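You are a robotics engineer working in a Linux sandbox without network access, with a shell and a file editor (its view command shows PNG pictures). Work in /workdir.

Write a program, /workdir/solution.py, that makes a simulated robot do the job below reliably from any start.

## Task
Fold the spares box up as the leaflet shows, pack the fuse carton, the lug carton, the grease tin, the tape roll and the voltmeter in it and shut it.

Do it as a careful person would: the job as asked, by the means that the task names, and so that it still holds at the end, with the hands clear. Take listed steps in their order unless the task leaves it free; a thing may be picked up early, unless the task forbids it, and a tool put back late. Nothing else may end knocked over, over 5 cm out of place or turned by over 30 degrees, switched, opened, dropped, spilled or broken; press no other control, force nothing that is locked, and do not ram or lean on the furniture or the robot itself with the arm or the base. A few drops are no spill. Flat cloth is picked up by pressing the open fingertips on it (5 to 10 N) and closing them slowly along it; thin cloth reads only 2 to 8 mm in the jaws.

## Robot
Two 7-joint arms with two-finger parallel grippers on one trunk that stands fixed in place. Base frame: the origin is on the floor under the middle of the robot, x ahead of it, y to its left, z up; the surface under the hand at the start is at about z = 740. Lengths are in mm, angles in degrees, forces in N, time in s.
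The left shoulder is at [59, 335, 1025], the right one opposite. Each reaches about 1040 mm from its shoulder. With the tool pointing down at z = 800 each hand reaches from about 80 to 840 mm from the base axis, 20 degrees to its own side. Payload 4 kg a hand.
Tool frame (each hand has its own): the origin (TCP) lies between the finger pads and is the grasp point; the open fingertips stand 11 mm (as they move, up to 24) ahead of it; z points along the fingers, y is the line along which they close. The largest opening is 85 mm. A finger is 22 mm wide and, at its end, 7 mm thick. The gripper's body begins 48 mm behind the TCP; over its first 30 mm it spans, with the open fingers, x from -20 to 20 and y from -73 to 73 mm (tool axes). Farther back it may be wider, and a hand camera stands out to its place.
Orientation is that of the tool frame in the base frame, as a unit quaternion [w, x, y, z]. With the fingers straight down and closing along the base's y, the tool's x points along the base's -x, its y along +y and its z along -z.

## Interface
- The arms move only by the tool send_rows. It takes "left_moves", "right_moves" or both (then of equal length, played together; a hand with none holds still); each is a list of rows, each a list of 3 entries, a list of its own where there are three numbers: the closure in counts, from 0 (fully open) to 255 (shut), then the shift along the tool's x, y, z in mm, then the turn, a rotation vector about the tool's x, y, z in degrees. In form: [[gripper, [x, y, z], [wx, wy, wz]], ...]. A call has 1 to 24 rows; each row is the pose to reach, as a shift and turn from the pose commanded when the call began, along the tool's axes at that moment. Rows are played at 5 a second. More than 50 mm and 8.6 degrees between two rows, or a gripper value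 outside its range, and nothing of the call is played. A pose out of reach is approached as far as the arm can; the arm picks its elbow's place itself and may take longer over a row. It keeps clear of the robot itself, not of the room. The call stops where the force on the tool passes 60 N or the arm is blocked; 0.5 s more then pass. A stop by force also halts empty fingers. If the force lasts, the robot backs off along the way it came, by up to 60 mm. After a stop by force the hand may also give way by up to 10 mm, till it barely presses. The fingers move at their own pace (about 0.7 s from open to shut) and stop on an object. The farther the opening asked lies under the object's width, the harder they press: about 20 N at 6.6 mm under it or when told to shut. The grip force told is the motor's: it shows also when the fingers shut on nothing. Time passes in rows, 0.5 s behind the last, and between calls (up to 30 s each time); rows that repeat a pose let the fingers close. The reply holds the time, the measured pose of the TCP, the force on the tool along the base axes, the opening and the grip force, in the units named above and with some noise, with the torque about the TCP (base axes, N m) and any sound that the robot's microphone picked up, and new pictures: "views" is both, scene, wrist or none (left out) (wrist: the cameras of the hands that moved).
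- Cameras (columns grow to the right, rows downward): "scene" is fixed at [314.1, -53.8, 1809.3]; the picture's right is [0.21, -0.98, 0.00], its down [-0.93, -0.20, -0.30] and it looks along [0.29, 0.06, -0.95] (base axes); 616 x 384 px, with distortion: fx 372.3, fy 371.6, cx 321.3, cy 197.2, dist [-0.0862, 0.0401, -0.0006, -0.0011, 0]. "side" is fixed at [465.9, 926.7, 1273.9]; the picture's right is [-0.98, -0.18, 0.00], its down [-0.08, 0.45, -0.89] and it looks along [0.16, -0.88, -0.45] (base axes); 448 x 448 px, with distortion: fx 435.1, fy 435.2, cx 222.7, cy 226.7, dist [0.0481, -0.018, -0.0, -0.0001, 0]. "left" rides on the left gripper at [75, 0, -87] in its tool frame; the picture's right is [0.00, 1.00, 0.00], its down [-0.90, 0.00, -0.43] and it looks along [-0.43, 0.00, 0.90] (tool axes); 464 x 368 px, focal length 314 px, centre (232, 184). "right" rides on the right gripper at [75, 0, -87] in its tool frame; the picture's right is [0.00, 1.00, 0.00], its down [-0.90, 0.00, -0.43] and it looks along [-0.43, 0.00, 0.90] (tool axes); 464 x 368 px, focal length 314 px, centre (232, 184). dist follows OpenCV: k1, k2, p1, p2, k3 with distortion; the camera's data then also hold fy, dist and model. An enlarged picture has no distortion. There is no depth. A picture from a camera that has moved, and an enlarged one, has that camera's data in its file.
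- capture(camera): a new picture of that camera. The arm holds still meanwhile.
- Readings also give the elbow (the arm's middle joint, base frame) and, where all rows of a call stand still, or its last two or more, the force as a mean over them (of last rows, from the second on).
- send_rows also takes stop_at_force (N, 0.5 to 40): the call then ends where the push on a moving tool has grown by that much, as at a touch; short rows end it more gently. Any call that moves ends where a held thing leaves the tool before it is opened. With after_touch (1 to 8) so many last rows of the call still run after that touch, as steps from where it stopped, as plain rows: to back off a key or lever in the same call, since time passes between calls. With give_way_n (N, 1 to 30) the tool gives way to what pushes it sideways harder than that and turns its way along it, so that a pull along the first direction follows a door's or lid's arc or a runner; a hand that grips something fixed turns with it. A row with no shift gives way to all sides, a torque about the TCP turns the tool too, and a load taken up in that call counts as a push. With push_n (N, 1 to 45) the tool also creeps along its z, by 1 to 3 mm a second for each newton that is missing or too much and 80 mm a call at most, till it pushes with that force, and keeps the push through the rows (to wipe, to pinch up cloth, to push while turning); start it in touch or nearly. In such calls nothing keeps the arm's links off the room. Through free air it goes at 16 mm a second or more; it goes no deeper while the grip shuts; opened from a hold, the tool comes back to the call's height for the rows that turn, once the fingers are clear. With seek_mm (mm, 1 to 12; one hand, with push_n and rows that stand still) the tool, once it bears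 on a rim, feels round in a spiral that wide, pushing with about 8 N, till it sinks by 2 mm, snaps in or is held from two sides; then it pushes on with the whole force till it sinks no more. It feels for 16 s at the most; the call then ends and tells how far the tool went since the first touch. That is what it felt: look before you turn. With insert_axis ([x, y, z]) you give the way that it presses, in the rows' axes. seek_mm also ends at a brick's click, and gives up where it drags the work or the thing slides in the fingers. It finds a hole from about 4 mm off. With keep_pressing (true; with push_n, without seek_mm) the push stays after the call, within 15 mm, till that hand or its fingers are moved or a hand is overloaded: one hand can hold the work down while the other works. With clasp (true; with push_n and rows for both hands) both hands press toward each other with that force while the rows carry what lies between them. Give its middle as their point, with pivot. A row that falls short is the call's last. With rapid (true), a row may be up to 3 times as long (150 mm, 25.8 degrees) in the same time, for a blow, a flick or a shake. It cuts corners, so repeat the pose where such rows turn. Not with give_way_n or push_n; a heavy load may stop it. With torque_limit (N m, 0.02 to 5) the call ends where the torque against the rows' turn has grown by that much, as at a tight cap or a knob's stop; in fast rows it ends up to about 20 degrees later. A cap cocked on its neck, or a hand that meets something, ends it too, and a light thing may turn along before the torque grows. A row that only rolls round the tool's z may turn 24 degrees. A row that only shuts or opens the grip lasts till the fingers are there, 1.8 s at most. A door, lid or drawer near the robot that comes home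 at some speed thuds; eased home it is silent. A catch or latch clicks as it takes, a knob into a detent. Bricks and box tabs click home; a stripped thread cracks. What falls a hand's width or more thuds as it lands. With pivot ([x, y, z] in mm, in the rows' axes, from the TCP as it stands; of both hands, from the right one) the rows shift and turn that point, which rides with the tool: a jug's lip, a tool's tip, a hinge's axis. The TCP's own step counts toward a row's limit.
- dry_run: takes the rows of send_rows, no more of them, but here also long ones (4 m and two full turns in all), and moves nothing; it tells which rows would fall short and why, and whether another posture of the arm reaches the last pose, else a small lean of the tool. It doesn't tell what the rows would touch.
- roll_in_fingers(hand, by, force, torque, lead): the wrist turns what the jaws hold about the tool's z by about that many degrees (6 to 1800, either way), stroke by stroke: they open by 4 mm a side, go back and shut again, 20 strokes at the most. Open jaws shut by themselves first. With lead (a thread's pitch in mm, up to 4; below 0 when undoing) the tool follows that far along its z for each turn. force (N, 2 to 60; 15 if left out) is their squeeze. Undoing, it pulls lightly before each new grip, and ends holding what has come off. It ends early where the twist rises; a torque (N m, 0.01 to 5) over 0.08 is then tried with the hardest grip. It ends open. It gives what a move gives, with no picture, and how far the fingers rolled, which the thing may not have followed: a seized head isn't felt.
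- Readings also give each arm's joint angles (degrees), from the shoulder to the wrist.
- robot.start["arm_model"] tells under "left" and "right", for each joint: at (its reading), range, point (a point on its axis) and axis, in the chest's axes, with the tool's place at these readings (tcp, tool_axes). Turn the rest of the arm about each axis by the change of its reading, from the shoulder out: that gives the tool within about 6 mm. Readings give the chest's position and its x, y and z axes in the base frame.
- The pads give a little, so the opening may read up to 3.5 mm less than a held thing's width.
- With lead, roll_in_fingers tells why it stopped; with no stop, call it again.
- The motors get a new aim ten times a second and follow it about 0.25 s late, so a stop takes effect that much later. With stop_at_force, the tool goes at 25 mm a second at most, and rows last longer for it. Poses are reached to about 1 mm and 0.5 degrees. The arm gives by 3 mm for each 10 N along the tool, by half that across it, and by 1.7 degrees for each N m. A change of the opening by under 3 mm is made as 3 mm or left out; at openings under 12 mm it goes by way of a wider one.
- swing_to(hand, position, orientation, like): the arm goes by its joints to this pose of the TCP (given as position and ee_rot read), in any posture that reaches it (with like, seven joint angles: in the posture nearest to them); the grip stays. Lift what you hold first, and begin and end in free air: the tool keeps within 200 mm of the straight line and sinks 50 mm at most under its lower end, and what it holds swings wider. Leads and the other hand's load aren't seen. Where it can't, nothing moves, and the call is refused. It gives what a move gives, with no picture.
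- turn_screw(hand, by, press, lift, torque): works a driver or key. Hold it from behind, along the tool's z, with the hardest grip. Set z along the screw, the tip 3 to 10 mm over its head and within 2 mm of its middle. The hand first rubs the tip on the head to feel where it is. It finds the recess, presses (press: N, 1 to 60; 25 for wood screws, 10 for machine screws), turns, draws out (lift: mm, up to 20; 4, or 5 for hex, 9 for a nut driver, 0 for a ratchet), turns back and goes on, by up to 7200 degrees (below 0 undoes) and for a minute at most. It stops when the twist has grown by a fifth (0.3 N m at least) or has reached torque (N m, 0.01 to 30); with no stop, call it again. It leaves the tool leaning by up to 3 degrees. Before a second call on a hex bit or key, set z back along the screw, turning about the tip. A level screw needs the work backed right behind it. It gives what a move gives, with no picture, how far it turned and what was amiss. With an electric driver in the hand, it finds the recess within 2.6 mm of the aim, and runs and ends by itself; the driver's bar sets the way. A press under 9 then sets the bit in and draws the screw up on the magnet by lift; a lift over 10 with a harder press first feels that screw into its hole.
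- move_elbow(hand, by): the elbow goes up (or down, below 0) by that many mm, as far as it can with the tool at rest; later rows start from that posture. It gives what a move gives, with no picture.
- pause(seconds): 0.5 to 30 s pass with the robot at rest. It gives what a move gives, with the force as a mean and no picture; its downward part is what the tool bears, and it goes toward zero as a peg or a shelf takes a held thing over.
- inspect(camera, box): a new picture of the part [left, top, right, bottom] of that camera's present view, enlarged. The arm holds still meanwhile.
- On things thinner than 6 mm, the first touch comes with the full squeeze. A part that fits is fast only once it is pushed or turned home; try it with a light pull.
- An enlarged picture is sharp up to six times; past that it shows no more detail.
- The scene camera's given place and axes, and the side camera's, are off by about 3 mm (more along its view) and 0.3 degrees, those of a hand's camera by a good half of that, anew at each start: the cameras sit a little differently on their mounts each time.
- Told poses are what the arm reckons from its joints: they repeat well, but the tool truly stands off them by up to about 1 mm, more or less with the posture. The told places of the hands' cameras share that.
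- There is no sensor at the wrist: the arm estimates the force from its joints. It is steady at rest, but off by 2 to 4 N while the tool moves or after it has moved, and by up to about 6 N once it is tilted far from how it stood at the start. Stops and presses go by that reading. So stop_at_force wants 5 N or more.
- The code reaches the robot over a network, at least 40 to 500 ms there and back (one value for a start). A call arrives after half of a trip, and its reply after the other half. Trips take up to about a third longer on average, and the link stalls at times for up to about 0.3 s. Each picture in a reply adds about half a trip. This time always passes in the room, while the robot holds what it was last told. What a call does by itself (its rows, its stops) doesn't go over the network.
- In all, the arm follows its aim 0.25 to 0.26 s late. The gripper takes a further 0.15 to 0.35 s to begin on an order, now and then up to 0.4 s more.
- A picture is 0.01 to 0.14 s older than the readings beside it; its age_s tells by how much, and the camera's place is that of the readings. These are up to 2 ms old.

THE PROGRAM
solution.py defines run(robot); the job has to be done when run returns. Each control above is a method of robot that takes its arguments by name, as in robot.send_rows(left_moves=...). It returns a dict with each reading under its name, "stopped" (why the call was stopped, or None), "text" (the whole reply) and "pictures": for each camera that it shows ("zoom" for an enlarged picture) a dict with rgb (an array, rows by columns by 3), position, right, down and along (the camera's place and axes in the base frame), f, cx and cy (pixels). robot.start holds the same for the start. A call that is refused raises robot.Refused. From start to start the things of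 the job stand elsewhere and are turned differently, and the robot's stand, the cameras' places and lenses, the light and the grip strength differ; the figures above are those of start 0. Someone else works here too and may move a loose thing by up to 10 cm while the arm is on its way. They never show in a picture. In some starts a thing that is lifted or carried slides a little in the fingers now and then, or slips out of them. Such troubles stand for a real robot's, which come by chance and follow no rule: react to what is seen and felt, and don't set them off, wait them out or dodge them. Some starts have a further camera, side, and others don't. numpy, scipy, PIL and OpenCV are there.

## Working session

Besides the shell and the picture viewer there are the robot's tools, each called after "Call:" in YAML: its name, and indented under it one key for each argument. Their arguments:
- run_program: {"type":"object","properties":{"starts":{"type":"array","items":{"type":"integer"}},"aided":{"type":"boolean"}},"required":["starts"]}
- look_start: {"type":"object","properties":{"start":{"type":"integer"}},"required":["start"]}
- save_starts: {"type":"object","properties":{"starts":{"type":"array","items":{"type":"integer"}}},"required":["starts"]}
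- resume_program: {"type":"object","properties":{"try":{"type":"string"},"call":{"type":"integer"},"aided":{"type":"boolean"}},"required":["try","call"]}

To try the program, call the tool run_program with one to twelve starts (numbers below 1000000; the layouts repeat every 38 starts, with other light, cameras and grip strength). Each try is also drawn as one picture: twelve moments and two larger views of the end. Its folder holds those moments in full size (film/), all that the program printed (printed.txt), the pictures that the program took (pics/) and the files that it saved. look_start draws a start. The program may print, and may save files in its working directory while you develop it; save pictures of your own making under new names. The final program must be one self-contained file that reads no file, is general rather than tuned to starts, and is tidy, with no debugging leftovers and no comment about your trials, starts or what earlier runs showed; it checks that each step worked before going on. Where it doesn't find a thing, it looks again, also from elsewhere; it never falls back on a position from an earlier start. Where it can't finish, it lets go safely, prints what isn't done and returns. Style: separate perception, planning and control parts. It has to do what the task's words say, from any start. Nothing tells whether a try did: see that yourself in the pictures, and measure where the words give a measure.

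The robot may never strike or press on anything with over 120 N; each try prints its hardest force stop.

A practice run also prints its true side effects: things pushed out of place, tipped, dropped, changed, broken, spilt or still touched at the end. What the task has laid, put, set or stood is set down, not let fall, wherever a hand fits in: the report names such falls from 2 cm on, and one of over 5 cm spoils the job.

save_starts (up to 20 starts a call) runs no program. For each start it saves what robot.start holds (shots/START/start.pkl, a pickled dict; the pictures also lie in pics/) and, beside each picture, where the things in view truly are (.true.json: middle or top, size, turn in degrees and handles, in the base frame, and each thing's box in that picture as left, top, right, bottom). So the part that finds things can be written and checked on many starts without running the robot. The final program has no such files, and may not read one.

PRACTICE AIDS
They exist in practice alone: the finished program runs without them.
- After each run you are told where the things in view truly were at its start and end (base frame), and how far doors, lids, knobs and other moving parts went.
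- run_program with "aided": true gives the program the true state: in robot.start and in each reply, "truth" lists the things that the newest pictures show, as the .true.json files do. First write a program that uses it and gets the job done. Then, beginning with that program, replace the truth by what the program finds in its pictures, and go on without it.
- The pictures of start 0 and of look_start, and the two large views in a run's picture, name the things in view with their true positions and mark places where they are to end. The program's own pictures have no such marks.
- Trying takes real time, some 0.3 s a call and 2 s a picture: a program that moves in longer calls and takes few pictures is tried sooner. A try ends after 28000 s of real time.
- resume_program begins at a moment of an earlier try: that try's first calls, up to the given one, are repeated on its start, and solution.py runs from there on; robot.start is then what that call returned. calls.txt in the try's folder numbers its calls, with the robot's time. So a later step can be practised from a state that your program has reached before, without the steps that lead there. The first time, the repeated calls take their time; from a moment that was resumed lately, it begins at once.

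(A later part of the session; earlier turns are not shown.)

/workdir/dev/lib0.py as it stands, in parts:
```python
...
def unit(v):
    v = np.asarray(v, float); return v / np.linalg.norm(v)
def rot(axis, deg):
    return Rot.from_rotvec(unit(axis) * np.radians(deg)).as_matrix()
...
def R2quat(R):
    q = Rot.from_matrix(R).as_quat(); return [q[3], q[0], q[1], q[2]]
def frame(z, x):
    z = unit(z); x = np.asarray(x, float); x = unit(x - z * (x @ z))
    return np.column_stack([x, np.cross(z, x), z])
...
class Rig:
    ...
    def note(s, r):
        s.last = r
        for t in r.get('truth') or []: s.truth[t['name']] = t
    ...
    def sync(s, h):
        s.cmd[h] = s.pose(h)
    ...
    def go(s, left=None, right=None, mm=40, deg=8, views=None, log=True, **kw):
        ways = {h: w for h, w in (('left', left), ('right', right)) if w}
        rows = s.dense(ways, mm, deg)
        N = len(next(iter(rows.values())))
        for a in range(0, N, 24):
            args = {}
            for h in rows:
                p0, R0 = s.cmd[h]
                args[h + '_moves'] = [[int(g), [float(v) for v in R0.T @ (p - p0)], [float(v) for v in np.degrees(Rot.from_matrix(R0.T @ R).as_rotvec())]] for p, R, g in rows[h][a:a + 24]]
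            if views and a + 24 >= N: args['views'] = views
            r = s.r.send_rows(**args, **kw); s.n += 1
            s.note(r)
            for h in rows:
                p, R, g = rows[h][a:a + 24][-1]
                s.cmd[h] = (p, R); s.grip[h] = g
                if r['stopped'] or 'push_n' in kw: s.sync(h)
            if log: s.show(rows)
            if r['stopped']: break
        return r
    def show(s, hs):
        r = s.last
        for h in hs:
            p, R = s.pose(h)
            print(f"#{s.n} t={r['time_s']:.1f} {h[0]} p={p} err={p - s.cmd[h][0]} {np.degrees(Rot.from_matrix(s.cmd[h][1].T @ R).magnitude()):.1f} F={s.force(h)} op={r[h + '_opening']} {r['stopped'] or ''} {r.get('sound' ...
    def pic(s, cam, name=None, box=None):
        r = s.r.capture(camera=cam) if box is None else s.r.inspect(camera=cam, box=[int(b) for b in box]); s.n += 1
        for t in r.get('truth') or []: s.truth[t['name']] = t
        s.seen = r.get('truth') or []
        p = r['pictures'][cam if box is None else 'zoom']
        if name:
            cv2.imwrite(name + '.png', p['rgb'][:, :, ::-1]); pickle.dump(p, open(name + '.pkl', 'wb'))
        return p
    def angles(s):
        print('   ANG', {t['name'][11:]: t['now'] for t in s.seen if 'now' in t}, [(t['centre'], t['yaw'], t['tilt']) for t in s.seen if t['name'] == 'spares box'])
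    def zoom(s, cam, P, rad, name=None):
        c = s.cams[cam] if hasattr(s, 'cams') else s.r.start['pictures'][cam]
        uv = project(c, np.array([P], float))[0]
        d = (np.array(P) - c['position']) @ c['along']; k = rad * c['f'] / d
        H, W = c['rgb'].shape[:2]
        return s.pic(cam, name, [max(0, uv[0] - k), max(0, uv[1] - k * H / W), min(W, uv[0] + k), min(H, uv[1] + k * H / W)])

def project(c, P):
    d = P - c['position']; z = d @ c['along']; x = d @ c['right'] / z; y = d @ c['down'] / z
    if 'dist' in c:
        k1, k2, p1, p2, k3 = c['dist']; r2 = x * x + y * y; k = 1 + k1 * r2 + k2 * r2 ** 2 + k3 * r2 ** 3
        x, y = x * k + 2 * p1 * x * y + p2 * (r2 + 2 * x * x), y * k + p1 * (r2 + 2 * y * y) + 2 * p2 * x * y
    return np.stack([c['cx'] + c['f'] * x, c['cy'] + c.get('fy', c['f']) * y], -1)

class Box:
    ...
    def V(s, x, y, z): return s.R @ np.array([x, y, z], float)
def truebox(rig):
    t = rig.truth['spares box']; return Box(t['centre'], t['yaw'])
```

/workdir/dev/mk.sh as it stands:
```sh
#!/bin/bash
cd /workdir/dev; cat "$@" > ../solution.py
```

Call:
run_program:
  starts: [4]
  aided: true

```text
start 4: the program ran to its end; ended at 30 s after 26 calls; force stops 0; side effects: none; picture: runs/004_start4/film.png
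truly, at the start (base frame, mm): spares box middle [493.0, 21.0, 741.0], turned -90.0 degrees; fuse carton middle [525.0, 308.0, 749.0], turned -176.0 degrees; spares box inside top [495.0, 21.0, 743.0], turned -90.0 degrees; lug carton middle [421.0, 280.0, 750.0], turned -108.0 degrees; grease tin middle [612.0, 256.0, 749.0], turned -145.0 degrees; tape roll middle [348.0, -203.0, 749.0], turned 59.0 degrees; voltmeter middle [588.0, -239.0, 750.0], turned 173.0 degrees; spares box right side middle [493.0, -103.0, 741.0], turned to 0.0 degrees (shut 90.0, open 0.0); spares box right back ear middle [589.0, -103.0, 741.0], turned to 0.0 degrees (shut 90.0, open 0.0); spares box right front ear middle [394.0, -102.0, 741.0], turned to -0.0 degrees (shut 90.0, open 0.0); spares box back wall middle [590.0, 21.0, 741.0], turned to -0.0 degrees (shut 90.0, open 0.0); spares box right lid wing middle [684.0, -93.0, 741.0], turned to 0.0 degrees (shut 90.0, open 0.0); spares box front wall middle [397.0, 22.0, 741.0], turned to -0.0 degrees (shut 90.0, open 0.0); spares box lid middle [682.0, 21.0, 741.0], turned to 0.0 degrees (shut 90.0, open 0.0); spares box wall top middle [371.0, 22.0, 741.0], turned to -0.0 degrees (shut 90.0, open 0.0); spares box inner wall middle [345.0, 22.0, 741.0], turned to 0.0 degrees (shut 90.0, open 0.0)
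truly, at the end (base frame, mm): spares box middle [493.0, 21.0, 741.0], turned -90.0 degrees; fuse carton middle [525.0, 308.0, 749.0], turned -176.0 degrees; spares box inside top [495.0, 21.0, 743.0], turned -90.0 degrees; lug carton middle [421.0, 280.0, 750.0], turned -108.0 degrees; grease tin middle [612.0, 256.0, 749.0], turned -145.0 degrees; tape roll middle [348.0, -203.0, 749.0], turned 59.0 degrees; voltmeter middle [588.0, -239.0, 750.0], turned 173.0 degrees; spares box front wall middle [397.0, 22.0, 741.0], turned to -0.0 degrees (shut 90.0, open 0.0); spares box back wall middle [590.0, 21.0, 741.0], turned to -0.0 degrees (shut 90.0, open 0.0); spares box wall top middle [371.0, 22.0, 741.0], turned to -0.0 degrees (shut 90.0, open 0.0); spares box right side middle [493.0, -103.0, 741.0], turned to 0.0 degrees (shut 90.0, open 0.0); spares box left side middle [494.0, 146.0, 741.0], turned to 0.0 degrees (shut 90.0, open 0.0); spares box inner wall middle [345.0, 22.0, 741.0], turned to 0.0 degrees (shut 90.0, open 0.0); spares box right back ear middle [589.0, -103.0, 741.0], turned to 0.0 degrees (shut 90.0, open 0.0); spares box left back ear middle [590.0, 145.0, 741.0], turned to 0.0 degrees (shut 90.0, open 0.0); spares box right front ear middle [394.0, -102.0, 741.0], turned to -0.0 degrees (shut 90.0, open 0.0)
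truly, parts that move: spares box right side turns from 90 (shut) to 0 (open) degrees: 0 at the start, 0 to 0 on the way, 0 at the end; spares box right back ear turns from 90 (shut) to 0 (open) degrees: 0 at the start, 0 to 0 on the way, 0 at the end; spares box right front ear turns from 90 (shut) to 0 (open) degrees: -0 at the start, -0 to -0 on the way, -0 at the end; spares box back wall turns from 90 (shut) to 0 (open) degrees: -0 at the start, -0 to -0 on the way, -0 at the end; spares box right lid wing turns from 90 (shut) to 0 (open) degrees: 0 at the start, 0 to 0 on the way, 0 at the end; spares box front wall turns from 90 (shut) to 0 (open) degrees: -0 at the start, -0 to -0 on the way, -0 at the end; spares box lid turns from 90 (shut) to 0 (open) degrees: 0 at the start, 0 to 0 on the way, 0 at the end; spares box wall top turns from 90 (shut) to 0 (open) degrees: -0 at the start, -0 to -0 on the way, -0 at the end
=[ 2.6  3.7 -1.2] op=85.1  
#13 t=14.2 l p=[636.3 147.3 873.7] err=[-137.   216.3   14.5] 8.0 F=[2.6 1.9 0.2] op=85.1  
#15 t=17.4 l p=[364.4 239.5 794.9] err=[-128.6  218.5  -25.1] 8.2 F=[ 2.   3.1 -0.6] op=0.0  
#18 t=20.9 l p=[368.2 239.3 765.4] err=[0. 0. 0.] 0.0 F=[ 3.6  1.1 -1.1] op=0.0 stopped in row 10 (left hand): the force on the tool changed by as much as was asked; the commanded pose now lies on the row's line, as far along as the tool got 
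time_s: 20.9
left_position: [368.2, 239.3, 765.4]
left_ee_rot: [0.069, 0.003, 0.998, -0.003]
left_contact_force: [3.6, 1.1, -1.1]
left_wrist_torque: [-0.22, 0.5, 0.07]
left_opening: 0.0
left_finger_force: 32.8
left_joint angles: [69.4, 72.5, 91.3, 139.2, -85.2, 75.2, -109.2]
left_elbow: [213.0, -43.1, 1144.9]
right_position: [467.8, -353.2, 1035.1]
right_ee_rot: [0.0, 0.0, 1.0, 0.0]
right_contact_force: [-0.5, 0.9, 0.9]
right_wrist_torque: [-0.24, -0.09, -0.04]
right_opening: 85.1
right_finger_force: 0.0
right_joint angles: [-30.3, 18.3, -36.5, 90.5, 11.2, 74.9, 172.3]
right_elbow: [168.0, -401.0, 1425.0]
left joints allow a turn about the tool's z of: [280.0, -60.0]
chest position: [0.0, -0.2, 1024.8]
chest axes: [[1.0, 0.0, 0.0], [0.0, 1.0, 0.0], [0.0, 0.0, 1.0]]
stopped in row 10 (left hand): the force on the tool changed by as much as was asked; the commanded pose now lies on the row's line, as far along as the tool got
#19 t=22.3 l p=[368.3 239.3 765.4] err=[0.1 0.  0. ] 0.0 F=[ 3.8  1.  -1.8] op=0.0  
time_s: 22.3
left_position: [368.3, 239.3, 765.4]
left_ee_rot: [0.069, 0.003, 0.998, -0.003]
left_contact_force: [3.8, 1.0, -1.8]
left_mean force: [3.6, 0.99, -1.77]
left_wrist_torque: [-0.2, 0.52, 0.09]
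left_opening: 0.0
left_finger_force: 32.7
left_joint angles: [69.4, 72.5, 91.3, 139.3, -85.2, 75.2, -109.1]
left_elbow: [213.0, -43.1, 1144.9]
right_position: [467.8, -353.3, 1035.1]
right_ee_rot: [0.0, 0.0, 1.0, 0.0]
right_contact_force: [-0.4, 1.0, 0.9]
right_mean force: [-0.4, 1.02, 0.88]
right_wrist_torque: [-0.25, -0.08, -0.03]
right_opening: 85.1
right_finger_force: 0.0
right_joint angles: [-30.3, 18.3, -36.5, 90.5, 11.2, 74.9, 172.3]
right_elbow: [168.0, -401.0, 1425.0]
left joints allow a turn about the tool's z of: [280.0, -60.0]
chest position: [0.0, -0.2, 1024.8]
chest axes: [[1.0, 0.0, 0.0], [0.0, 1.0, 0.0], [0.0, 0.0, 1.0]]
#21 t=25.8 l p=[493.3  21.4 821.2] err=[0.3 0.4 1.2] 0.4 F=[ 0.2  3.5 -1.6] op=0.0  
#24 t=29.0 l p=[493.1  21.3 821.4] err=[0.1 0.3 1.4] 0.5 F=[ 0.3  3.4 -1.8] op=85.1
```

```bash
cd /workdir; head -60 runs/004_start4/printed.txt | cut -c1-400
```

```text
[ 0.  0. -1.]
#1 t=2.3 l p=[ 519.2  115.6 1029.8] err=[-4.1 94.6  0.6] 7.4 F=[ 2.8 -0.6 -1.5] op=85.1  
#1 t=2.3 r p=[ 467.9 -353.3 1035. ] err=[ 17.9  66.7 -15. ] 0.1 F=[-0.3 -0.7 -0.7] op=85.1  
time_s: 2.3
left_position: [519.2, 115.6, 1029.8]
left_ee_rot: [-0.157, 0.002, 0.988, -0.001]
left_contact_force: [2.8, -0.6, -1.5]
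left_wrist_torque: [-0.01, 0.38, 0.05]
left_opening: 85.1
left_finger_force: 0.1
left_joint angles: [45.0, 52.3, 70.5, 52.3, -47.8, 117.5, -175.3]
left_elbow: [305.0, 98.9, 1277.1]
left hand out of reach, approached as far as the arm can: row 7 (row 7: joint 6, 7 at its end (1 is at the shoulder); short by 20.0 mm and 2.0 degrees)
right_position: [467.9, -353.3, 1035.0]
right_ee_rot: [0.0, 0.0, 1.0, 0.001]
right_contact_force: [-0.3, -0.7, -0.7]
right_wrist_torque: [0.0, -0.13, -0.1]
right_opening: 85.1
right_finger_force: 0.0
right_joint angles: [-30.4, 18.3, -36.5, 90.5, 11.1, 74.8, 172.3]
right_elbow: [168.2, -401.0, 1424.9]
left joints allow a turn about the tool's z of: [360.0, 0.0]
right joints allow a turn about the tool's z of: [360.0, -50.0]
chest position: [0.0, -0.2, 1024.8]
chest axes: [[1.0, -0.0002, 0.0], [0.0002, 1.0, 0.0], [0.0, 0.0, 1.0]]
dict_keys(['stopped', 'text', 'time_s', 'left_position', 'left_ee_rot', 'left_contact_force', 'left_wrist_torque', 'left_opening', 'left_finger_force', 'left_joint angles', 'left_elbow', 'left hand out of reach, approached as far as the arm can', 'right_position', 'right_ee_rot', 'right_contact_force', 'right_wrist_torque', 'right_opening', 'right_finger_force', 'right_joint angles', 'right_elbow'
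   ANG {'left side': 0.0, 'left back ear': 0.0, 'back wall': -0.0, 'left front ear': -0.0, 'front wall': -0.0, 'left lid wing': 0.0, 'wall top': -0.0, 'lid': 0.0, 'inner wall': 0.0} [([493.0, 21.0, 741.0], -90.0, 0)]
#3 t=4.8 l p=[472.4 205.5 852.3] err=[19.1 94.5 -6.9] 7.4 F=[ 1.5  1.5 -2.8] op=85.1  
#5 t=6.9 l p=[472.   24.7 852.3] err=[18.7 93.7 -6.9] 7.5 F=[ 2.5  1.5 -0.8] op=85.1  
#7 t=9.5 l p=[630.7 205.1 872.5] err=[17.4 94.1 13.3] 7.2 F=[ 1.   1.4 -1.6] op=85.1  
#9 t=11.5 l p=[630.  142.5 872.6] err=[ 16.7 211.5  13.4] 7.4 F=[ 3.1  2.4 -1.1] op=85.1  
#11 t=12.9 l p=[636.9 152.2 873.9] err=[-136.4   41.2   14.7] 8.0 F=[ 2.6  3.7 -1.2] op=85.1  
#13 t=14.2 l p=[636.3 147.3 873.7] err=[-137.   216.3   14.5] 8.0 F=[2.6 1.9 0.2] op=85.1  
#15 t=17.4 l p=[364.4 239.5 794.9] err=[-128.6  218.5  -25.1] 8.2 F=[ 2.   3.1 -0.6] op=0.0  
#18 t=20.9 l p=[368.2 239.3 765.4] err=[0. 0. 0.] 0.0 F=[ 3.6  1.1 -1.1] op=0.0 stopped in row 10 (left hand): the force on the tool changed by as much as was asked; the commanded pose now lies on the row's line, as far along as the tool got 
time_s: 20.9
left_position: [368.2, 239.3, 765.4]
left_ee_rot: [0.069, 0.003, 0.998, -0.003]
left_contact_force: [3.6, 1.1, -1.1]
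left_wrist_torque: [-0.22, 0.5, 0.07]
left_opening: 0.0
left_finger_force: 32.8
left_joint angles: [69.4, 72.5, 91.3, 139.2, -85.2, 75.2, -109.2]
left_elbow: [213.0, -43.1, 1144.9]
right_position: [467.8, -353.2, 1035.1]
right_ee_rot: [0.0, 0.0, 1.0, 0.0]
right_contact_force: [-0.5, 0.9, 0.9]
right_wrist_torque: [-0.24, -0.09, -0.04]
right_opening: 85.1
right_finger_force: 0.0
right_joint angles: [-30.3, 18.3, -36.5, 90.5, 11.2, 74.9, 172.3]
right_elbow: [168.0, -401.0, 1425.0]
left joints allow a turn about the tool's z of: [280.0, -60.0]
chest position: [0.0, -0.2, 1024.8]
chest axes: [[1.0, 0.0, 0.0], [0.0, 1.0, 0.0], [0.0, 0.0, 1.0]]
stopped in row 10 (left hand): the force on the tool changed by as much as was asked; the commanded pose now lies on the row's line, as far along as the tool got
#19 t=22.3 l p=[368.3 239.3 765.4] err=[0.1 0.  0. ] 0.0 F=[ 3.8  1.  -1.8] op=0.0  
time_s: 22.3
left_position: [368.3, 239.3, 765.4]
left_ee_rot: [0.069, 0.003, 0.998, -0.003]
```

View /workdir/runs/004_start4/film.png

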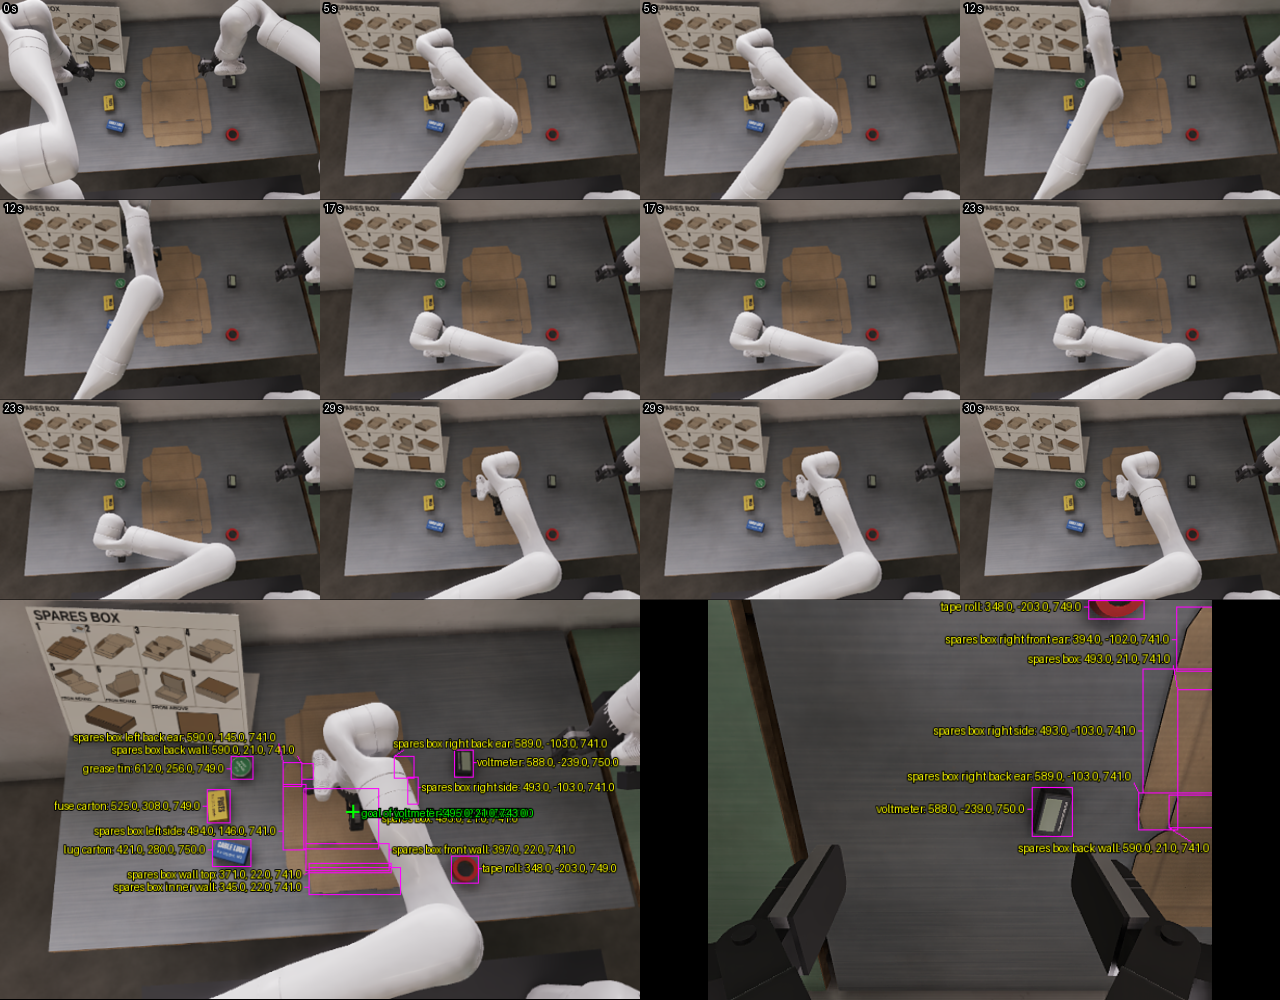

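```bash
cd /workdir; python3 - <<'E'
import pickle,numpy as np
for i in range(0,38,2):
    s=pickle.load(open(f'shots/{i}/start.pkl','rb'))
    print(i,s['left_joint angles'],s['right_joint angles'],s['left_ee_rot'],s['right_ee_rot'])
import sys; sys.path.insert(0,'dev')
from lib0 import *
np.set_printoptions(precision=2)
for i in (0,4,7):
  s=pickle.load(open(f'shots/{i}/start.pkl','rb'))
  for h in ('left','right'):
    m=s['arm_model'][h]
    P=np.array(m['point']);A=np.array(m['axis']);tcp=np.array(m['tcp']);T=np.array(m['tool_axes']).T
    for j in range(7):
        R=rot(A[j],-m['at'][j])
        P[j+1:]=(P[j+1:]-P[j])@R.T+P[j];A[j+1:]=A[j+1:]@R.T;tcp=R@(tcp-P[j])+P[j];T=R@T
    print(h);print(np.c_[P,A]);print(tcp);print(T)
E
cd runs/004_start4; python3 -c "
import cv2,numpy as np
f=lambda n: cv2.resize(cv2.imread(n+'.png'),(448,448))
cv2.imwrite('/workdir/tmp/a.png',np.vstack([np.hstack([f('grip0'),f('grip2'),f('grip3')]),np.hstack([f('grip4'),f('grip5'),f('closed')])]))
"
```

```text
0 [-10.7, 25.8, -40.0, 81.2, 16.6, 78.9, 150.3] [-34.4, 32.1, -74.7, 82.2, 30.8, 88.6, 141.5] [0.0, 0.0, 1.0, 0.0] [0.0, 0.0, 1.0, 0.0]
2 [33.9, 35.8, 65.2, 87.0, -32.8, 78.2, -146.1] [23.5, 23.7, -16.2, 72.5, 6.5, 84.7, 141.0] [0.001, 0.001, 1.0, 0.0] [0.0, 0.0, 1.0, 0.0]
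4 [21.9, 23.0, 38.5, 83.4, -14.4, 78.5, -162.9] [4.5, 35.1, -34.5, 76.1, 19.7, 74.8, 140.8] [0.001, -0.001, 1.0, 0.0] [0.0, 0.0, 1.0, 0.0]
6 [-29.3, 33.0, -65.3, 89.9, 30.5, 76.9, 140.4] [6.0, 21.3, -34.0, 80.4, 11.9, 81.9, 140.2] [0.0, 0.0, 1.0, 0.0] [0.0, 0.0, 1.0, -0.001]
8 [-14.3, 26.8, -40.6, 90.4, 18.2, 69.6, 150.3] [-8.5, 18.0, -44.5, 86.1, 12.6, 81.0, 143.4] [0.0, 0.0, 1.0, -0.001] [0.0, 0.0, 1.0, 0.0]
10 [-3.7, 21.5, -43.5, 86.3, 15.0, 78.2, 139.0] [-15.2, 31.0, -49.3, 86.2, 24.0, 73.9, 143.3] [0.0, -0.001, 1.0, 0.0] [0.0, 0.0, 1.0, 0.0]
12 [-33.4, 39.9, -64.1, 81.6, 35.8, 80.5, 148.9] [-11.3, 31.7, -48.5, 81.0, 23.8, 77.8, 142.1] [0.0, -0.001, 1.0, 0.0] [0.001, 0.0, 1.0, 0.0]
14 [-6.7, 29.2, -42.0, 76.5, 19.3, 81.4, 145.6] [-24.4, 31.5, -58.0, 90.0, 27.6, 73.8, 142.3] [0.001, 0.0, 1.0, 0.0] [0.001, 0.001, 1.0, 0.0]
16 [-12.4, 21.0, -30.2, 92.8, 11.1, 69.1, 159.7] [2.9, 21.5, -37.3, 82.2, 13.0, 80.6, 139.6] [0.001, -0.001, 1.0, -0.001] [0.0, 0.0, 1.0, 0.0]
18 [32.8, 32.1, 69.3, 83.5, -30.0, 84.7, -143.8] [-5.7, 19.8, -43.6, 86.1, 13.7, 79.7, 141.3] [0.0, 0.0, 1.0, 0.0] [0.0, 0.001, 1.0, 0.0]
20 [22.1, 33.0, 42.9, 80.6, -22.7, 75.2, -158.0] [0.1, 34.6, -40.0, 76.5, 21.9, 76.6, 140.1] [0.001, 0.0, 1.0, -0.001] [0.0, -0.001, 1.0, 0.002]
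22 [22.6, 28.2, -19.4, 82.4, 9.6, 71.1, 137.0] [-41.1, 34.7, -82.0, 87.0, 34.3, 87.9, 139.3] [0.0, -0.001, 1.0, 0.0] [0.0, 0.0, 1.0, 0.0]
24 [-40.4, 31.2, -59.7, 83.3, 26.8, 80.8, 160.1] [8.5, 35.1, -31.0, 72.1, 17.7, 77.5, 141.3] [0.0, 0.0, 1.0, -0.001] [0.0, 0.001, 1.0, 0.0]
26 [20.4, 21.8, 37.2, 82.7, -13.3, 79.8, -162.8] [15.2, 22.2, -23.8, 79.8, 8.9, 79.6, 141.1] [0.001, 0.001, 1.0, 0.0] [0.001, 0.0, 1.0, 0.001]
28 [-42.8, 46.8, -82.2, 84.1, 46.3, 88.4, 142.4] [11.7, 34.7, -28.5, 66.4, 16.0, 82.5, 142.1] [0.0, -0.001, 1.0, 0.0] [0.0, -0.001, 1.0, 0.0]
30 [-5.4, 27.8, -37.7, 77.9, 16.8, 79.8, 148.0] [-13.0, 33.0, -51.5, 82.1, 25.9, 77.2, 140.4] [0.0, 0.0, 1.0, 0.0] [0.0, 0.0, 1.0, 0.0]
32 [-19.5, 37.3, -46.1, 78.2, 26.8, 75.7, 152.8] [-32.0, 37.0, -75.9, 86.5, 35.9, 84.4, 135.4] [0.0, 0.0, 1.0, 0.0] [0.001, -0.001, 1.0, 0.0]
34 [39.6, 25.8, 64.7, 86.1, -23.4, 82.8, -154.2] [11.1, 36.1, -31.5, 66.7, 18.2, 81.8, 139.8] [0.0, 0.001, 1.0, 0.0] [0.001, 0.0, 1.0, 0.0]
36 [35.6, 32.1, 63.7, 89.7, -29.4, 76.6, -148.5] [38.9, 18.1, -6.3, 85.3, 2.0, 76.7, 134.7] [0.001, 0.0, 1.0, 0.0] [0.0, 0.0, 1.0, 0.0]
left
[[  60.    330.   -128.4     0.      0.     -1.  ]
 [  60.    335.39   -0.     -0.      1.      0.  ]
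 [  59.97  341.76  210.41   -0.     -0.      1.  ]
 [  60.04  335.36  420.76    0.      1.      0.  ]
 [  59.98  329.05  629.11   -0.      0.      1.  ]
 [  60.03  328.85  735.01    0.      1.     -0.  ]
 [  59.97  328.71  902.41   -0.      0.      1.  ]]
[  59.93  328.78 1044.51]
[[-1. -0. -0.]
 [ 0. -1.  0.]
 [-0.  0.  1.]]
right
[[  60.   -330.   -128.4     0.      0.      1.  ]
 [  60.01 -335.33    0.     -0.      1.      0.  ]
 [  59.97 -341.74  210.38    0.     -0.     -1.  ]
 [  59.96 -335.4   420.73    0.      1.      0.  ]
 [  59.91 -328.98  629.16    0.     -0.     -1.  ]
 [  59.9  -328.81  735.06    0.      1.      0.  ]
 [  59.84 -328.73  902.56    0.      0.     -1.  ]]
[  59.82 -328.75 1044.56]
[[-1.  0. -0.]
 [-0. -1. -0.]
 [-0. -0.  1.]]
left
[[  60.    330.   -128.4     0.      0.     -1.  ]
 [  59.99  335.39   -0.     -0.      1.      0.  ]
 [  59.96  341.77  210.4    -0.      0.      1.  ]
 [  59.99  335.4   420.76   -0.      1.      0.  ]
 [  59.96  329.03  629.17   -0.     -0.      1.  ]
 [  60.02  328.81  735.15   -0.      1.     -0.  ]
 [  60.1   328.7   902.55    0.      0.      1.  ]]
[  60.11  328.74 1044.65]
[[-1.  0.  0.]
 [-0. -1.  0.]
 [ 0.  0.  1.]]
right
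[[  60.   -330.   -128.4     0.      0.      1.  ]
 [  59.98 -335.41   -0.     -0.      1.      0.  ]
 [  60.   -341.72  210.39    0.     -0.     -1.  ]
 [  59.98 -335.34  420.78   -0.      1.      0.  ]
 [  59.91 -328.98  629.18    0.      0.     -1.  ]
 [  59.88 -328.77  735.15    0.      1.     -0.  ]
 [  59.87 -328.57  902.65    0.     -0.     -1.  ]]
[  59.8  -328.5  1044.65]
[[-1.  0. -0.]
 [-0. -1.  0.]
 [-0.  0.  1.]]
left
[[  60.    330.   -128.4     0.      0.     -1.  ]
 [  59.97  335.36   -0.     -0.      1.      0.  ]
 [  60.04  341.71  210.39   -0.     -0.      1.  ]
 [  59.98  335.36  420.83   -0.      1.      0.  ]
 [  59.96  329.    629.25   -0.     -0.      1.  ]
 [  60.02  328.82  735.18   -0.      1.     -0.  ]
 [  59.98  328.61  902.58   -0.      0.      1.  ]]
[  59.95  328.61 1044.68]
[[-1.  0. -0.]
 [-0. -1.  0.]
 [-0.  0.  1.]]
right
[[  60.   -330.   -128.4     0.      0.      1.  ]
 [  60.05 -335.36    0.     -0.      1.      0.  ]
 [  60.05 -341.81  210.34   -0.     -0.     -1.  ]
 [  59.99 -335.42  420.71   -0.      1.     -0.  ]
 [  59.99 -329.    629.15   -0.     -0.     -1.  ]
 [  59.91 -328.92  735.07   -0.      1.      0.  ]
 [  59.95 -328.7   902.57   -0.      0.     -1.  ]]
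[  59.99 -328.7  1044.57]
[[-1.  0.  0.]
 [-0. -1. -0.]
 [ 0. -0.  1.]]
```

View /workdir/tmp/a.png

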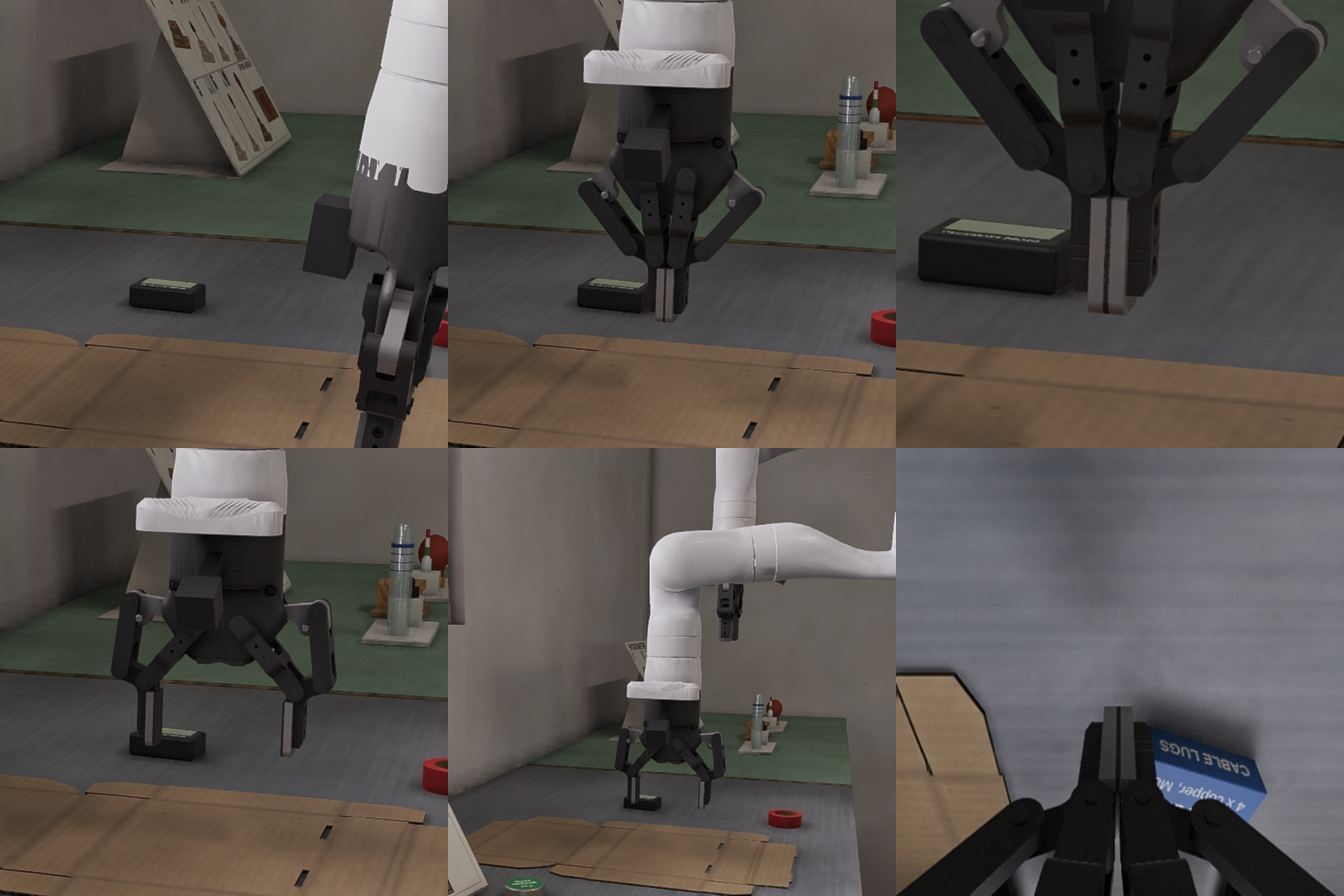

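```bash
cd /workdir/dev && cat > kin.py <<'E'

def rodr(a, t):
    x, y, z = a; c, s = np.cos(t), np.sin(t); C = 1 - c
    return np.array([[c + x * x * C, x * y * C - z * s, x * z * C + y * s],
                     [y * x * C + z * s, c + y * y * C, y * z * C - x * s],
                     [z * x * C - y * s, z * y * C + x * s, c + z * z * C]])
def logR(R):
    return Rot.from_matrix(R).as_rotvec()

class Chain:
    def __init__(s, start, hand):
        m = start['arm_model'][hand]
        s.side = 1 if hand == 'left' else -1
        s.at = np.array(m['at']); s.P = np.array(m['point']) + start['chest position']; s.A = np.array([unit(a) for a in m['axis']])
        s.tcp = np.array(m['tcp']) + start['chest position']; s.T = np.array(m['tool_axes']).T
        s.lo, s.hi = np.array(m['range']).T
    def fk(s, q):
        R = np.eye(3); t = np.zeros(3); P = np.empty((7, 3)); A = np.empty((7, 3))
        d = np.radians(q - s.at)
        for j in range(7):
            P[j] = R @ s.P[j] + t; A[j] = R @ s.A[j]
            R = R @ rodr(s.A[j], d[j]); t = P[j] - R @ s.P[j]
        return R @ s.tcp + t, R @ s.T, P, A
    def ik(s, p, R, q0, pull=None, iters=60):
        q = np.array(q0, float)
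        for i in range(iters):
            p1, R1, P, A = s.fk(q)
            e = np.r_[(p - p1) / 300, logR(R @ R1.T)]
            J = np.vstack([np.cross(A, p1 - P).T / 300, A.T])
            Ji = J.T @ np.linalg.inv(J @ J.T + 1e-4 * np.eye(6))
            dq = Ji @ e
            if pull is not None and i < iters - 8:
                dq += (np.eye(7) - Ji @ J) @ pull(q)
            elif np.abs(e).max() < 1e-4: break
            dq *= min(1, 0.4 / max(1e-9, np.abs(dq).max()))
            q = np.clip(q + np.degrees(dq), s.lo + 1, s.hi - 1)
        p1, R1, P, A = s.fk(q)
        return q, np.linalg.norm(p - p1) + 5 * np.degrees(np.linalg.norm(logR(R @ R1.T)))
    def best(s, p, R):
        mid = np.array([0, 35, -25, 85, 0, 50, 0.]); w = np.array([.1, .1, .5, .1, .2, .3, .05])
        pull = lambda q: -np.radians(q - mid) * w
        out = []
        for q7 in (-120, 0, 120):
            for q5 in (-90, 0, 90):
                q, e = s.ik(p, R, [0, 40, -20, 85, q5, 55, q7], pull, 30)
                if e < 1: out.append((np.sum(w * (q - mid) ** 2), q))
        return min(out, key=lambda a: a[0])[1] if out else None

def swing(g, h, p, R):
    q = Chain(g.r.start, h).best(np.array(p, float), R) if 'arm_model' in g.r.start else None
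    kw = {} if q is None else dict(like=[float(v) for v in q])
    r = g.r.swing_to(hand=h, position=[float(v) for v in p], orientation=[float(v) for v in R2quat(R)], **kw); g.n += 1
    g.note(r); g.sync(h)
    print('#', g.n, 'swing', h, q, '->', r[h + '_joint angles'], g.cmd[h][0] - p, r['stopped'], r['time_s'])
    return r
E
python3 - <<'E'
import re
s=open('/workdir/dev/lib0.py').read()
s=s.replace("if r['stopped'] or 'push_n' in kw: s.sync(h)","if r['stopped'] or 'push_n' in kw or 'out of reach' in r['text']: s.sync(h)\n            if 'out of reach' in r['text']: print('   !!', [l for l in r['text'].split('\\n') if 'out of reach' in l])")
s=s.replace("{r['stopped'] or ''} {r.get('sound','')}\")","{(r['stopped'] or '')[:70]} {[(k,v) for k,v in r.items() if 'sound' in k or 'heard' in k] or ''}\")\n        if r.get('truth'): s.seen = r['truth']; s.angles()")
s=s.replace("{t['name'][11:]: t['now'] for t in s.seen if 'now' in t}","{''.join(w[0] for w in t['name'][11:].split()): t['now'] for t in s.seen if 'now' in t and abs(t['now'])>0}")
open('/workdir/dev/lib0.py','w').write(s)
E
cat > e2.py <<'E'
def run(robot):
    g = Rig(robot); B = truebox(g)
    Rc = frame([0.43,0,-0.9], [1,0,0])
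    Rc = frame([0,0,-1],[1,0,0]) @ rot([0,1,0], 25.45)
    print(Rc @ np.array([-0.43,0,0.9]))
    def over(P, h):
        cam = np.array([P[0], P[1], 740 + h]); return cam - Rc @ np.array([75,0,-87])
    swing(g, 'right', [420,-380,1000], frame([0,0,-1],[1,0,0]))
    swing(g, 'left', [420,200,1000], frame([0,0,-1],[1,0,0]))
    for i,(x,y) in enumerate([(-90,-100),(90,-100),(90,60),(-90,60),(-90,220),(90,220)]):
        g.go(left=[(over(B.P(x,y,0) + [-20,0,0], 200), Rc, 0)])
        g.pic('left', f'top{i+1}')
    g.go(left=[(B.P(-40,0,100), frame(B.V(0.3,0,-1), B.V(-1,0,0)), 255)])
    g.go(right=[(B.P(165,0,100), frame(B.V(0,0,-1), B.V(1,0,0)), 255)])
    g.go(left=[(B.P(-20,0,40), None, 255)], right=[(B.P(165,0,40), None, 255)])
    g.go(left=[(B.P(-20,0,15), None, 255)], mm=3, stop_at_force=8)
    g.go(right=[(B.P(165,0,15), None, 255)], mm=3, stop_at_force=6)
    g.zoom('side', B.P(100,0,30), 120, 'a0')
E
./mk.sh lib0.py kin.py e2.py
```

```text
(no output)
```

Call:
run_program:
  starts: [4]
  aided: true

```text
start 4: the program ran to its end; ended at 42 s after 20 calls; force stops 0; side effects: spares is still touched; picture: runs/005_start4/film.png
truly, at the start (base frame, mm): spares box middle [493.0, 21.0, 741.0], turned -90.0 degrees; fuse carton middle [525.0, 308.0, 749.0], turned -176.0 degrees; spares box inside top [495.0, 21.0, 743.0], turned -90.0 degrees; lug carton middle [421.0, 280.0, 750.0], turned -108.0 degrees; grease tin middle [612.0, 256.0, 749.0], turned -145.0 degrees; tape roll middle [348.0, -203.0, 749.0], turned 59.0 degrees; voltmeter middle [588.0, -239.0, 750.0], turned 173.0 degrees; spares box right side middle [493.0, -103.0, 741.0], turned to 0.0 degrees (shut 90.0, open 0.0); spares box right back ear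 middle [589.0, -103.0, 741.0], turned to 0.0 degrees (shut 90.0, open 0.0); spares box right front ear middle [394.0, -102.0, 741.0], turned to -0.0 degrees (shut 90.0, open 0.0); spares box back wall middle [590.0, 21.0, 741.0], turned to -0.0 degrees (shut 90.0, open 0.0); spares box right lid wing middle [684.0, -93.0, 741.0], turned to 0.0 degrees (shut 90.0, open 0.0); spares box front wall middle [397.0, 22.0, 741.0], turned to -0.0 degrees (shut 90.0, open 0.0); spares box lid middle [682.0, 21.0, 741.0], turned to 0.0 degrees (shut 90.0, open 0.0); spares box wall top middle [371.0, 22.0, 741.0], turned to -0.0 degrees (shut 90.0, open 0.0); spares box inner wall middle [345.0, 22.0, 741.0], turned to 0.0 degrees (shut 90.0, open 0.0)
truly, at the end (base frame, mm): spares box middle [494.0, 21.0, 741.0], turned -90.0 degrees; fuse carton middle [525.0, 308.0, 749.0], turned -176.0 degrees; spares box inside top [495.0, 21.0, 743.0], turned -90.0 degrees; lug carton middle [421.0, 280.0, 750.0], turned -108.0 degrees; grease tin middle [612.0, 256.0, 749.0], turned -145.0 degrees; tape roll middle [348.0, -203.0, 749.0], turned 59.0 degrees; voltmeter middle [588.0, -239.0, 750.0], turned 173.0 degrees; spares box right side middle [493.0, -103.0, 742.0], turned to 0.0 degrees (shut 90.0, open 0.0); spares box front wall middle [397.0, 22.0, 741.0], turned to -0.0 degrees (shut 90.0, open 0.0); spares box back wall middle [590.0, 21.0, 741.0], turned to 0.0 degrees (shut 90.0, open 0.0); spares box right back ear middle [589.0, -103.0, 742.0], turned to 0.0 degrees (shut 90.0, open 0.0); spares box left side middle [494.0, 146.0, 742.0], turned to 0.0 degrees (shut 90.0, open 0.0); spares box right front ear middle [394.0, -102.0, 742.0], turned to -0.0 degrees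 (shut 90.0, open 0.0); spares box wall top middle [371.0, 22.0, 741.0], turned to -0.0 degrees (shut 90.0, open 0.0); spares box left back ear middle [590.0, 145.0, 742.0], turned to 0.0 degrees (shut 90.0, open 0.0); spares box left front ear middle [395.0, 146.0, 742.0], turned to -0.0 degrees (shut 90.0, open 0.0)
truly, parts that move: spares box right side turns from 90 (shut) to 0 (open) degrees: 0 at the start, 0 to 0 on the way, 0 at the end; spares box right back ear turns from 90 (shut) to 0 (open) degrees: 0 at the start, 0 to 0 on the way, 0 at the end; spares box right front ear turns from 90 (shut) to 0 (open) degrees: -0 at the start, -0 to -0 on the way, -0 at the end; spares box back wall turns from 90 (shut) to 0 (open) degrees: -0 at the start, -0 to -0 on the way, 0 at the end; spares box right lid wing turns from 90 (shut) to 0 (open) degrees: 0 at the start, 0 to 0 on the way, 0 at the end; spares box front wall turns from 90 (shut) to 0 (open) degrees: -0 at the start, -0 to -0 on the way, -0 at the end; spares box lid turns from 90 (shut) to 0 (open) degrees: 0 at the start, 0 to 0 on the way, 0 at the end; spares box wall top turns from 90 (shut) to 0 (open) degrees: -0 at the start, -0 to -0 on the way, -0 at the end
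[-0.  0. -1.]
# 1 swing right [-25.4  11.7 -20.9 103.2   4.5  65.9   3.1] -> [-24.2, 11.6, -19.5, 103.2, 4.5, 65.9, 3.2] [-0.1 -0.1 -0.4] None 7.8
# 2 swing left [  0.8  14.6 -23.8  99.9   6.4  66.8 -26.3] -> [3.2, 14.3, -20.7, 99.9, 5.5, 66.7, -25.4] [ 0.2 -0.4  0. ] None 15.6
#3 t=18.5 l p=[342.7 111.9 828.7] err=[ 0.   0.9 -0.5] 0.2 F=[2.  3.6 2.4] op=85.1  
   ANG {} [([493.0, 21.0, 741.0], -90.0, 0)]
#5 t=20.8 l p=[343.  -69.3 828.7] err=[ 0.3 -0.3 -0.5] 0.1 F=[ 4.1  3.  -0.1] op=85.1  
   ANG {} [([493.0, 21.0, 741.0], -90.0, 0)]
#7 t=22.7 l p=[503.7 -68.4 828.2] err=[ 1.   0.6 -1. ] 0.1 F=[ 2.9  2.8 -1.8] op=85.1  
   ANG {} [([493.0, 21.0, 741.0], -90.0, 0)]
#9 t=24.9 l p=[502.4 111.3 829. ] err=[-0.3  0.3 -0.2] 0.3 F=[3.9 3.5 0.7] op=85.1  
   ANG {} [([493.0, 21.0, 741.0], -90.0, 0)]
#11 t=26.8 l p=[662.6 111.2 828.6] err=[-0.1  0.2 -0.6] 0.1 F=[ 1.6  3.5 -0.2] op=85.1  
   ANG {} [([493.0, 21.0, 741.0], -90.0, 0)]
#13 t=28.9 l p=[663.3 -67.5 828.8] err=[ 0.6  1.5 -0.4] 0.2 F=[ 0.   3.7 -0.9] op=85.1  
   ANG {} [([493.0, 21.0, 741.0], -90.0, 0)]
#15 t=32.7 l p=[492.7  61.8 840. ] err=[-0.3  0.8  0. ] 0.2 F=[ 1.6 -0.9 -0.3] op=0.0  
   ANG {} [([493.0, 21.0, 741.0], -90.0, 0)]
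#16 t=35.8 r p=[ 493.7 -142.7  841.5] err=[0.7 1.3 1.5] 0.2 F=[-0.7 -0.4 -0.2] op=0.0  
   ANG {} [([493.0, 21.0, 741.0], -90.0, 0)]
#17 t=37.0 l p=[493.1  41.4 780.1] err=[0.1 0.4 0.1] 0.1 F=[1.4 1.7 0.2] op=0.0  
#17 t=37.0 r p=[ 493.7 -142.8  781.5] err=[0.7 1.2 1.5] 0.2 F=[-0.2 -0.4  1. ] op=0.0  
   ANG {} [([493.0, 21.0, 741.0], -90.0, 0)]
#18 t=39.2 l p=[493.5  41.1 769.2] err=[0. 0. 0.] 0.0 F=[2.  3.8 0.4] op=0.0 stopped in row 7 (left hand): the force on the tool changed by as much 
   ANG {} [([494.0, 21.0, 741.0], -90.0, 0)]
#19 t=41.7 r p=[ 493.4 -143.1  763.7] err=[0. 0. 0.] 0.0 F=[-1.3 -2.   1.6] op=0.0 stopped in row 9 (right hand): the force on the tool changed by as muc 
   ANG {} [([494.0, 21.0, 741.0], -90.0, 0)]
```

```bash
cd /workdir; cat > tmp/stitch.py <<'E'
import sys; sys.path.insert(0,'dev')
from lib0 import *
d=sys.argv[1]
B=Box([493.3,21.3],-90); s=3
xs=np.arange(-170,170,1/s); ys=np.arange(320,-190,-1/s)
X,Y=np.meshgrid(xs,ys); P=B.c+np.stack([X,Y,X*0+3],-1)@B.R.T
acc=np.zeros(X.shape+(3,)); best=np.full(X.shape,1e9)
for i in range(1,7):
    c=pickle.load(open(f'{d}/top{i}.pkl','rb'))
    uv=project(c,P.reshape(-1,3)).reshape(X.shape+(2,)).astype('f4')-0.5
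    im=cv2.remap(c['rgb'],uv[...,0],uv[...,1],cv2.INTER_CUBIC)
    dd=np.hypot(uv[...,0]-232,uv[...,1]-160); dd[(uv[...,1]>235)&(abs(uv[...,0]-232)>100)|(uv[...,1]<0)|(uv[...,1]>366)|(abs(uv[...,0]-232)>230)]=1e8
    m=dd<best; acc[m]=im[m]; best[m]=dd[m]
im=acc.astype('u1')[:,:,::-1].copy()
for x in range(-160,170,20): cv2.putText(im,str(x),(int((x+170)*s)-10,12),0,0.35,(0,255,255)); cv2.line(im,(int((x+170)*s),14),(int((x+170)*s),24),(0,255,255))
for y in range(-180,320,20): cv2.putText(im,str(y),(0,int((320-y)*s)+4),0,0.35,(0,255,255)); cv2.line(im,(30,int((320-y)*s)),(40,int((320-y)*s)),(0,255,255))
cv2.imwrite('tmp/blank.png',im)
E
python3 tmp/stitch.py runs/005_start4
```

```text
(no output)
```

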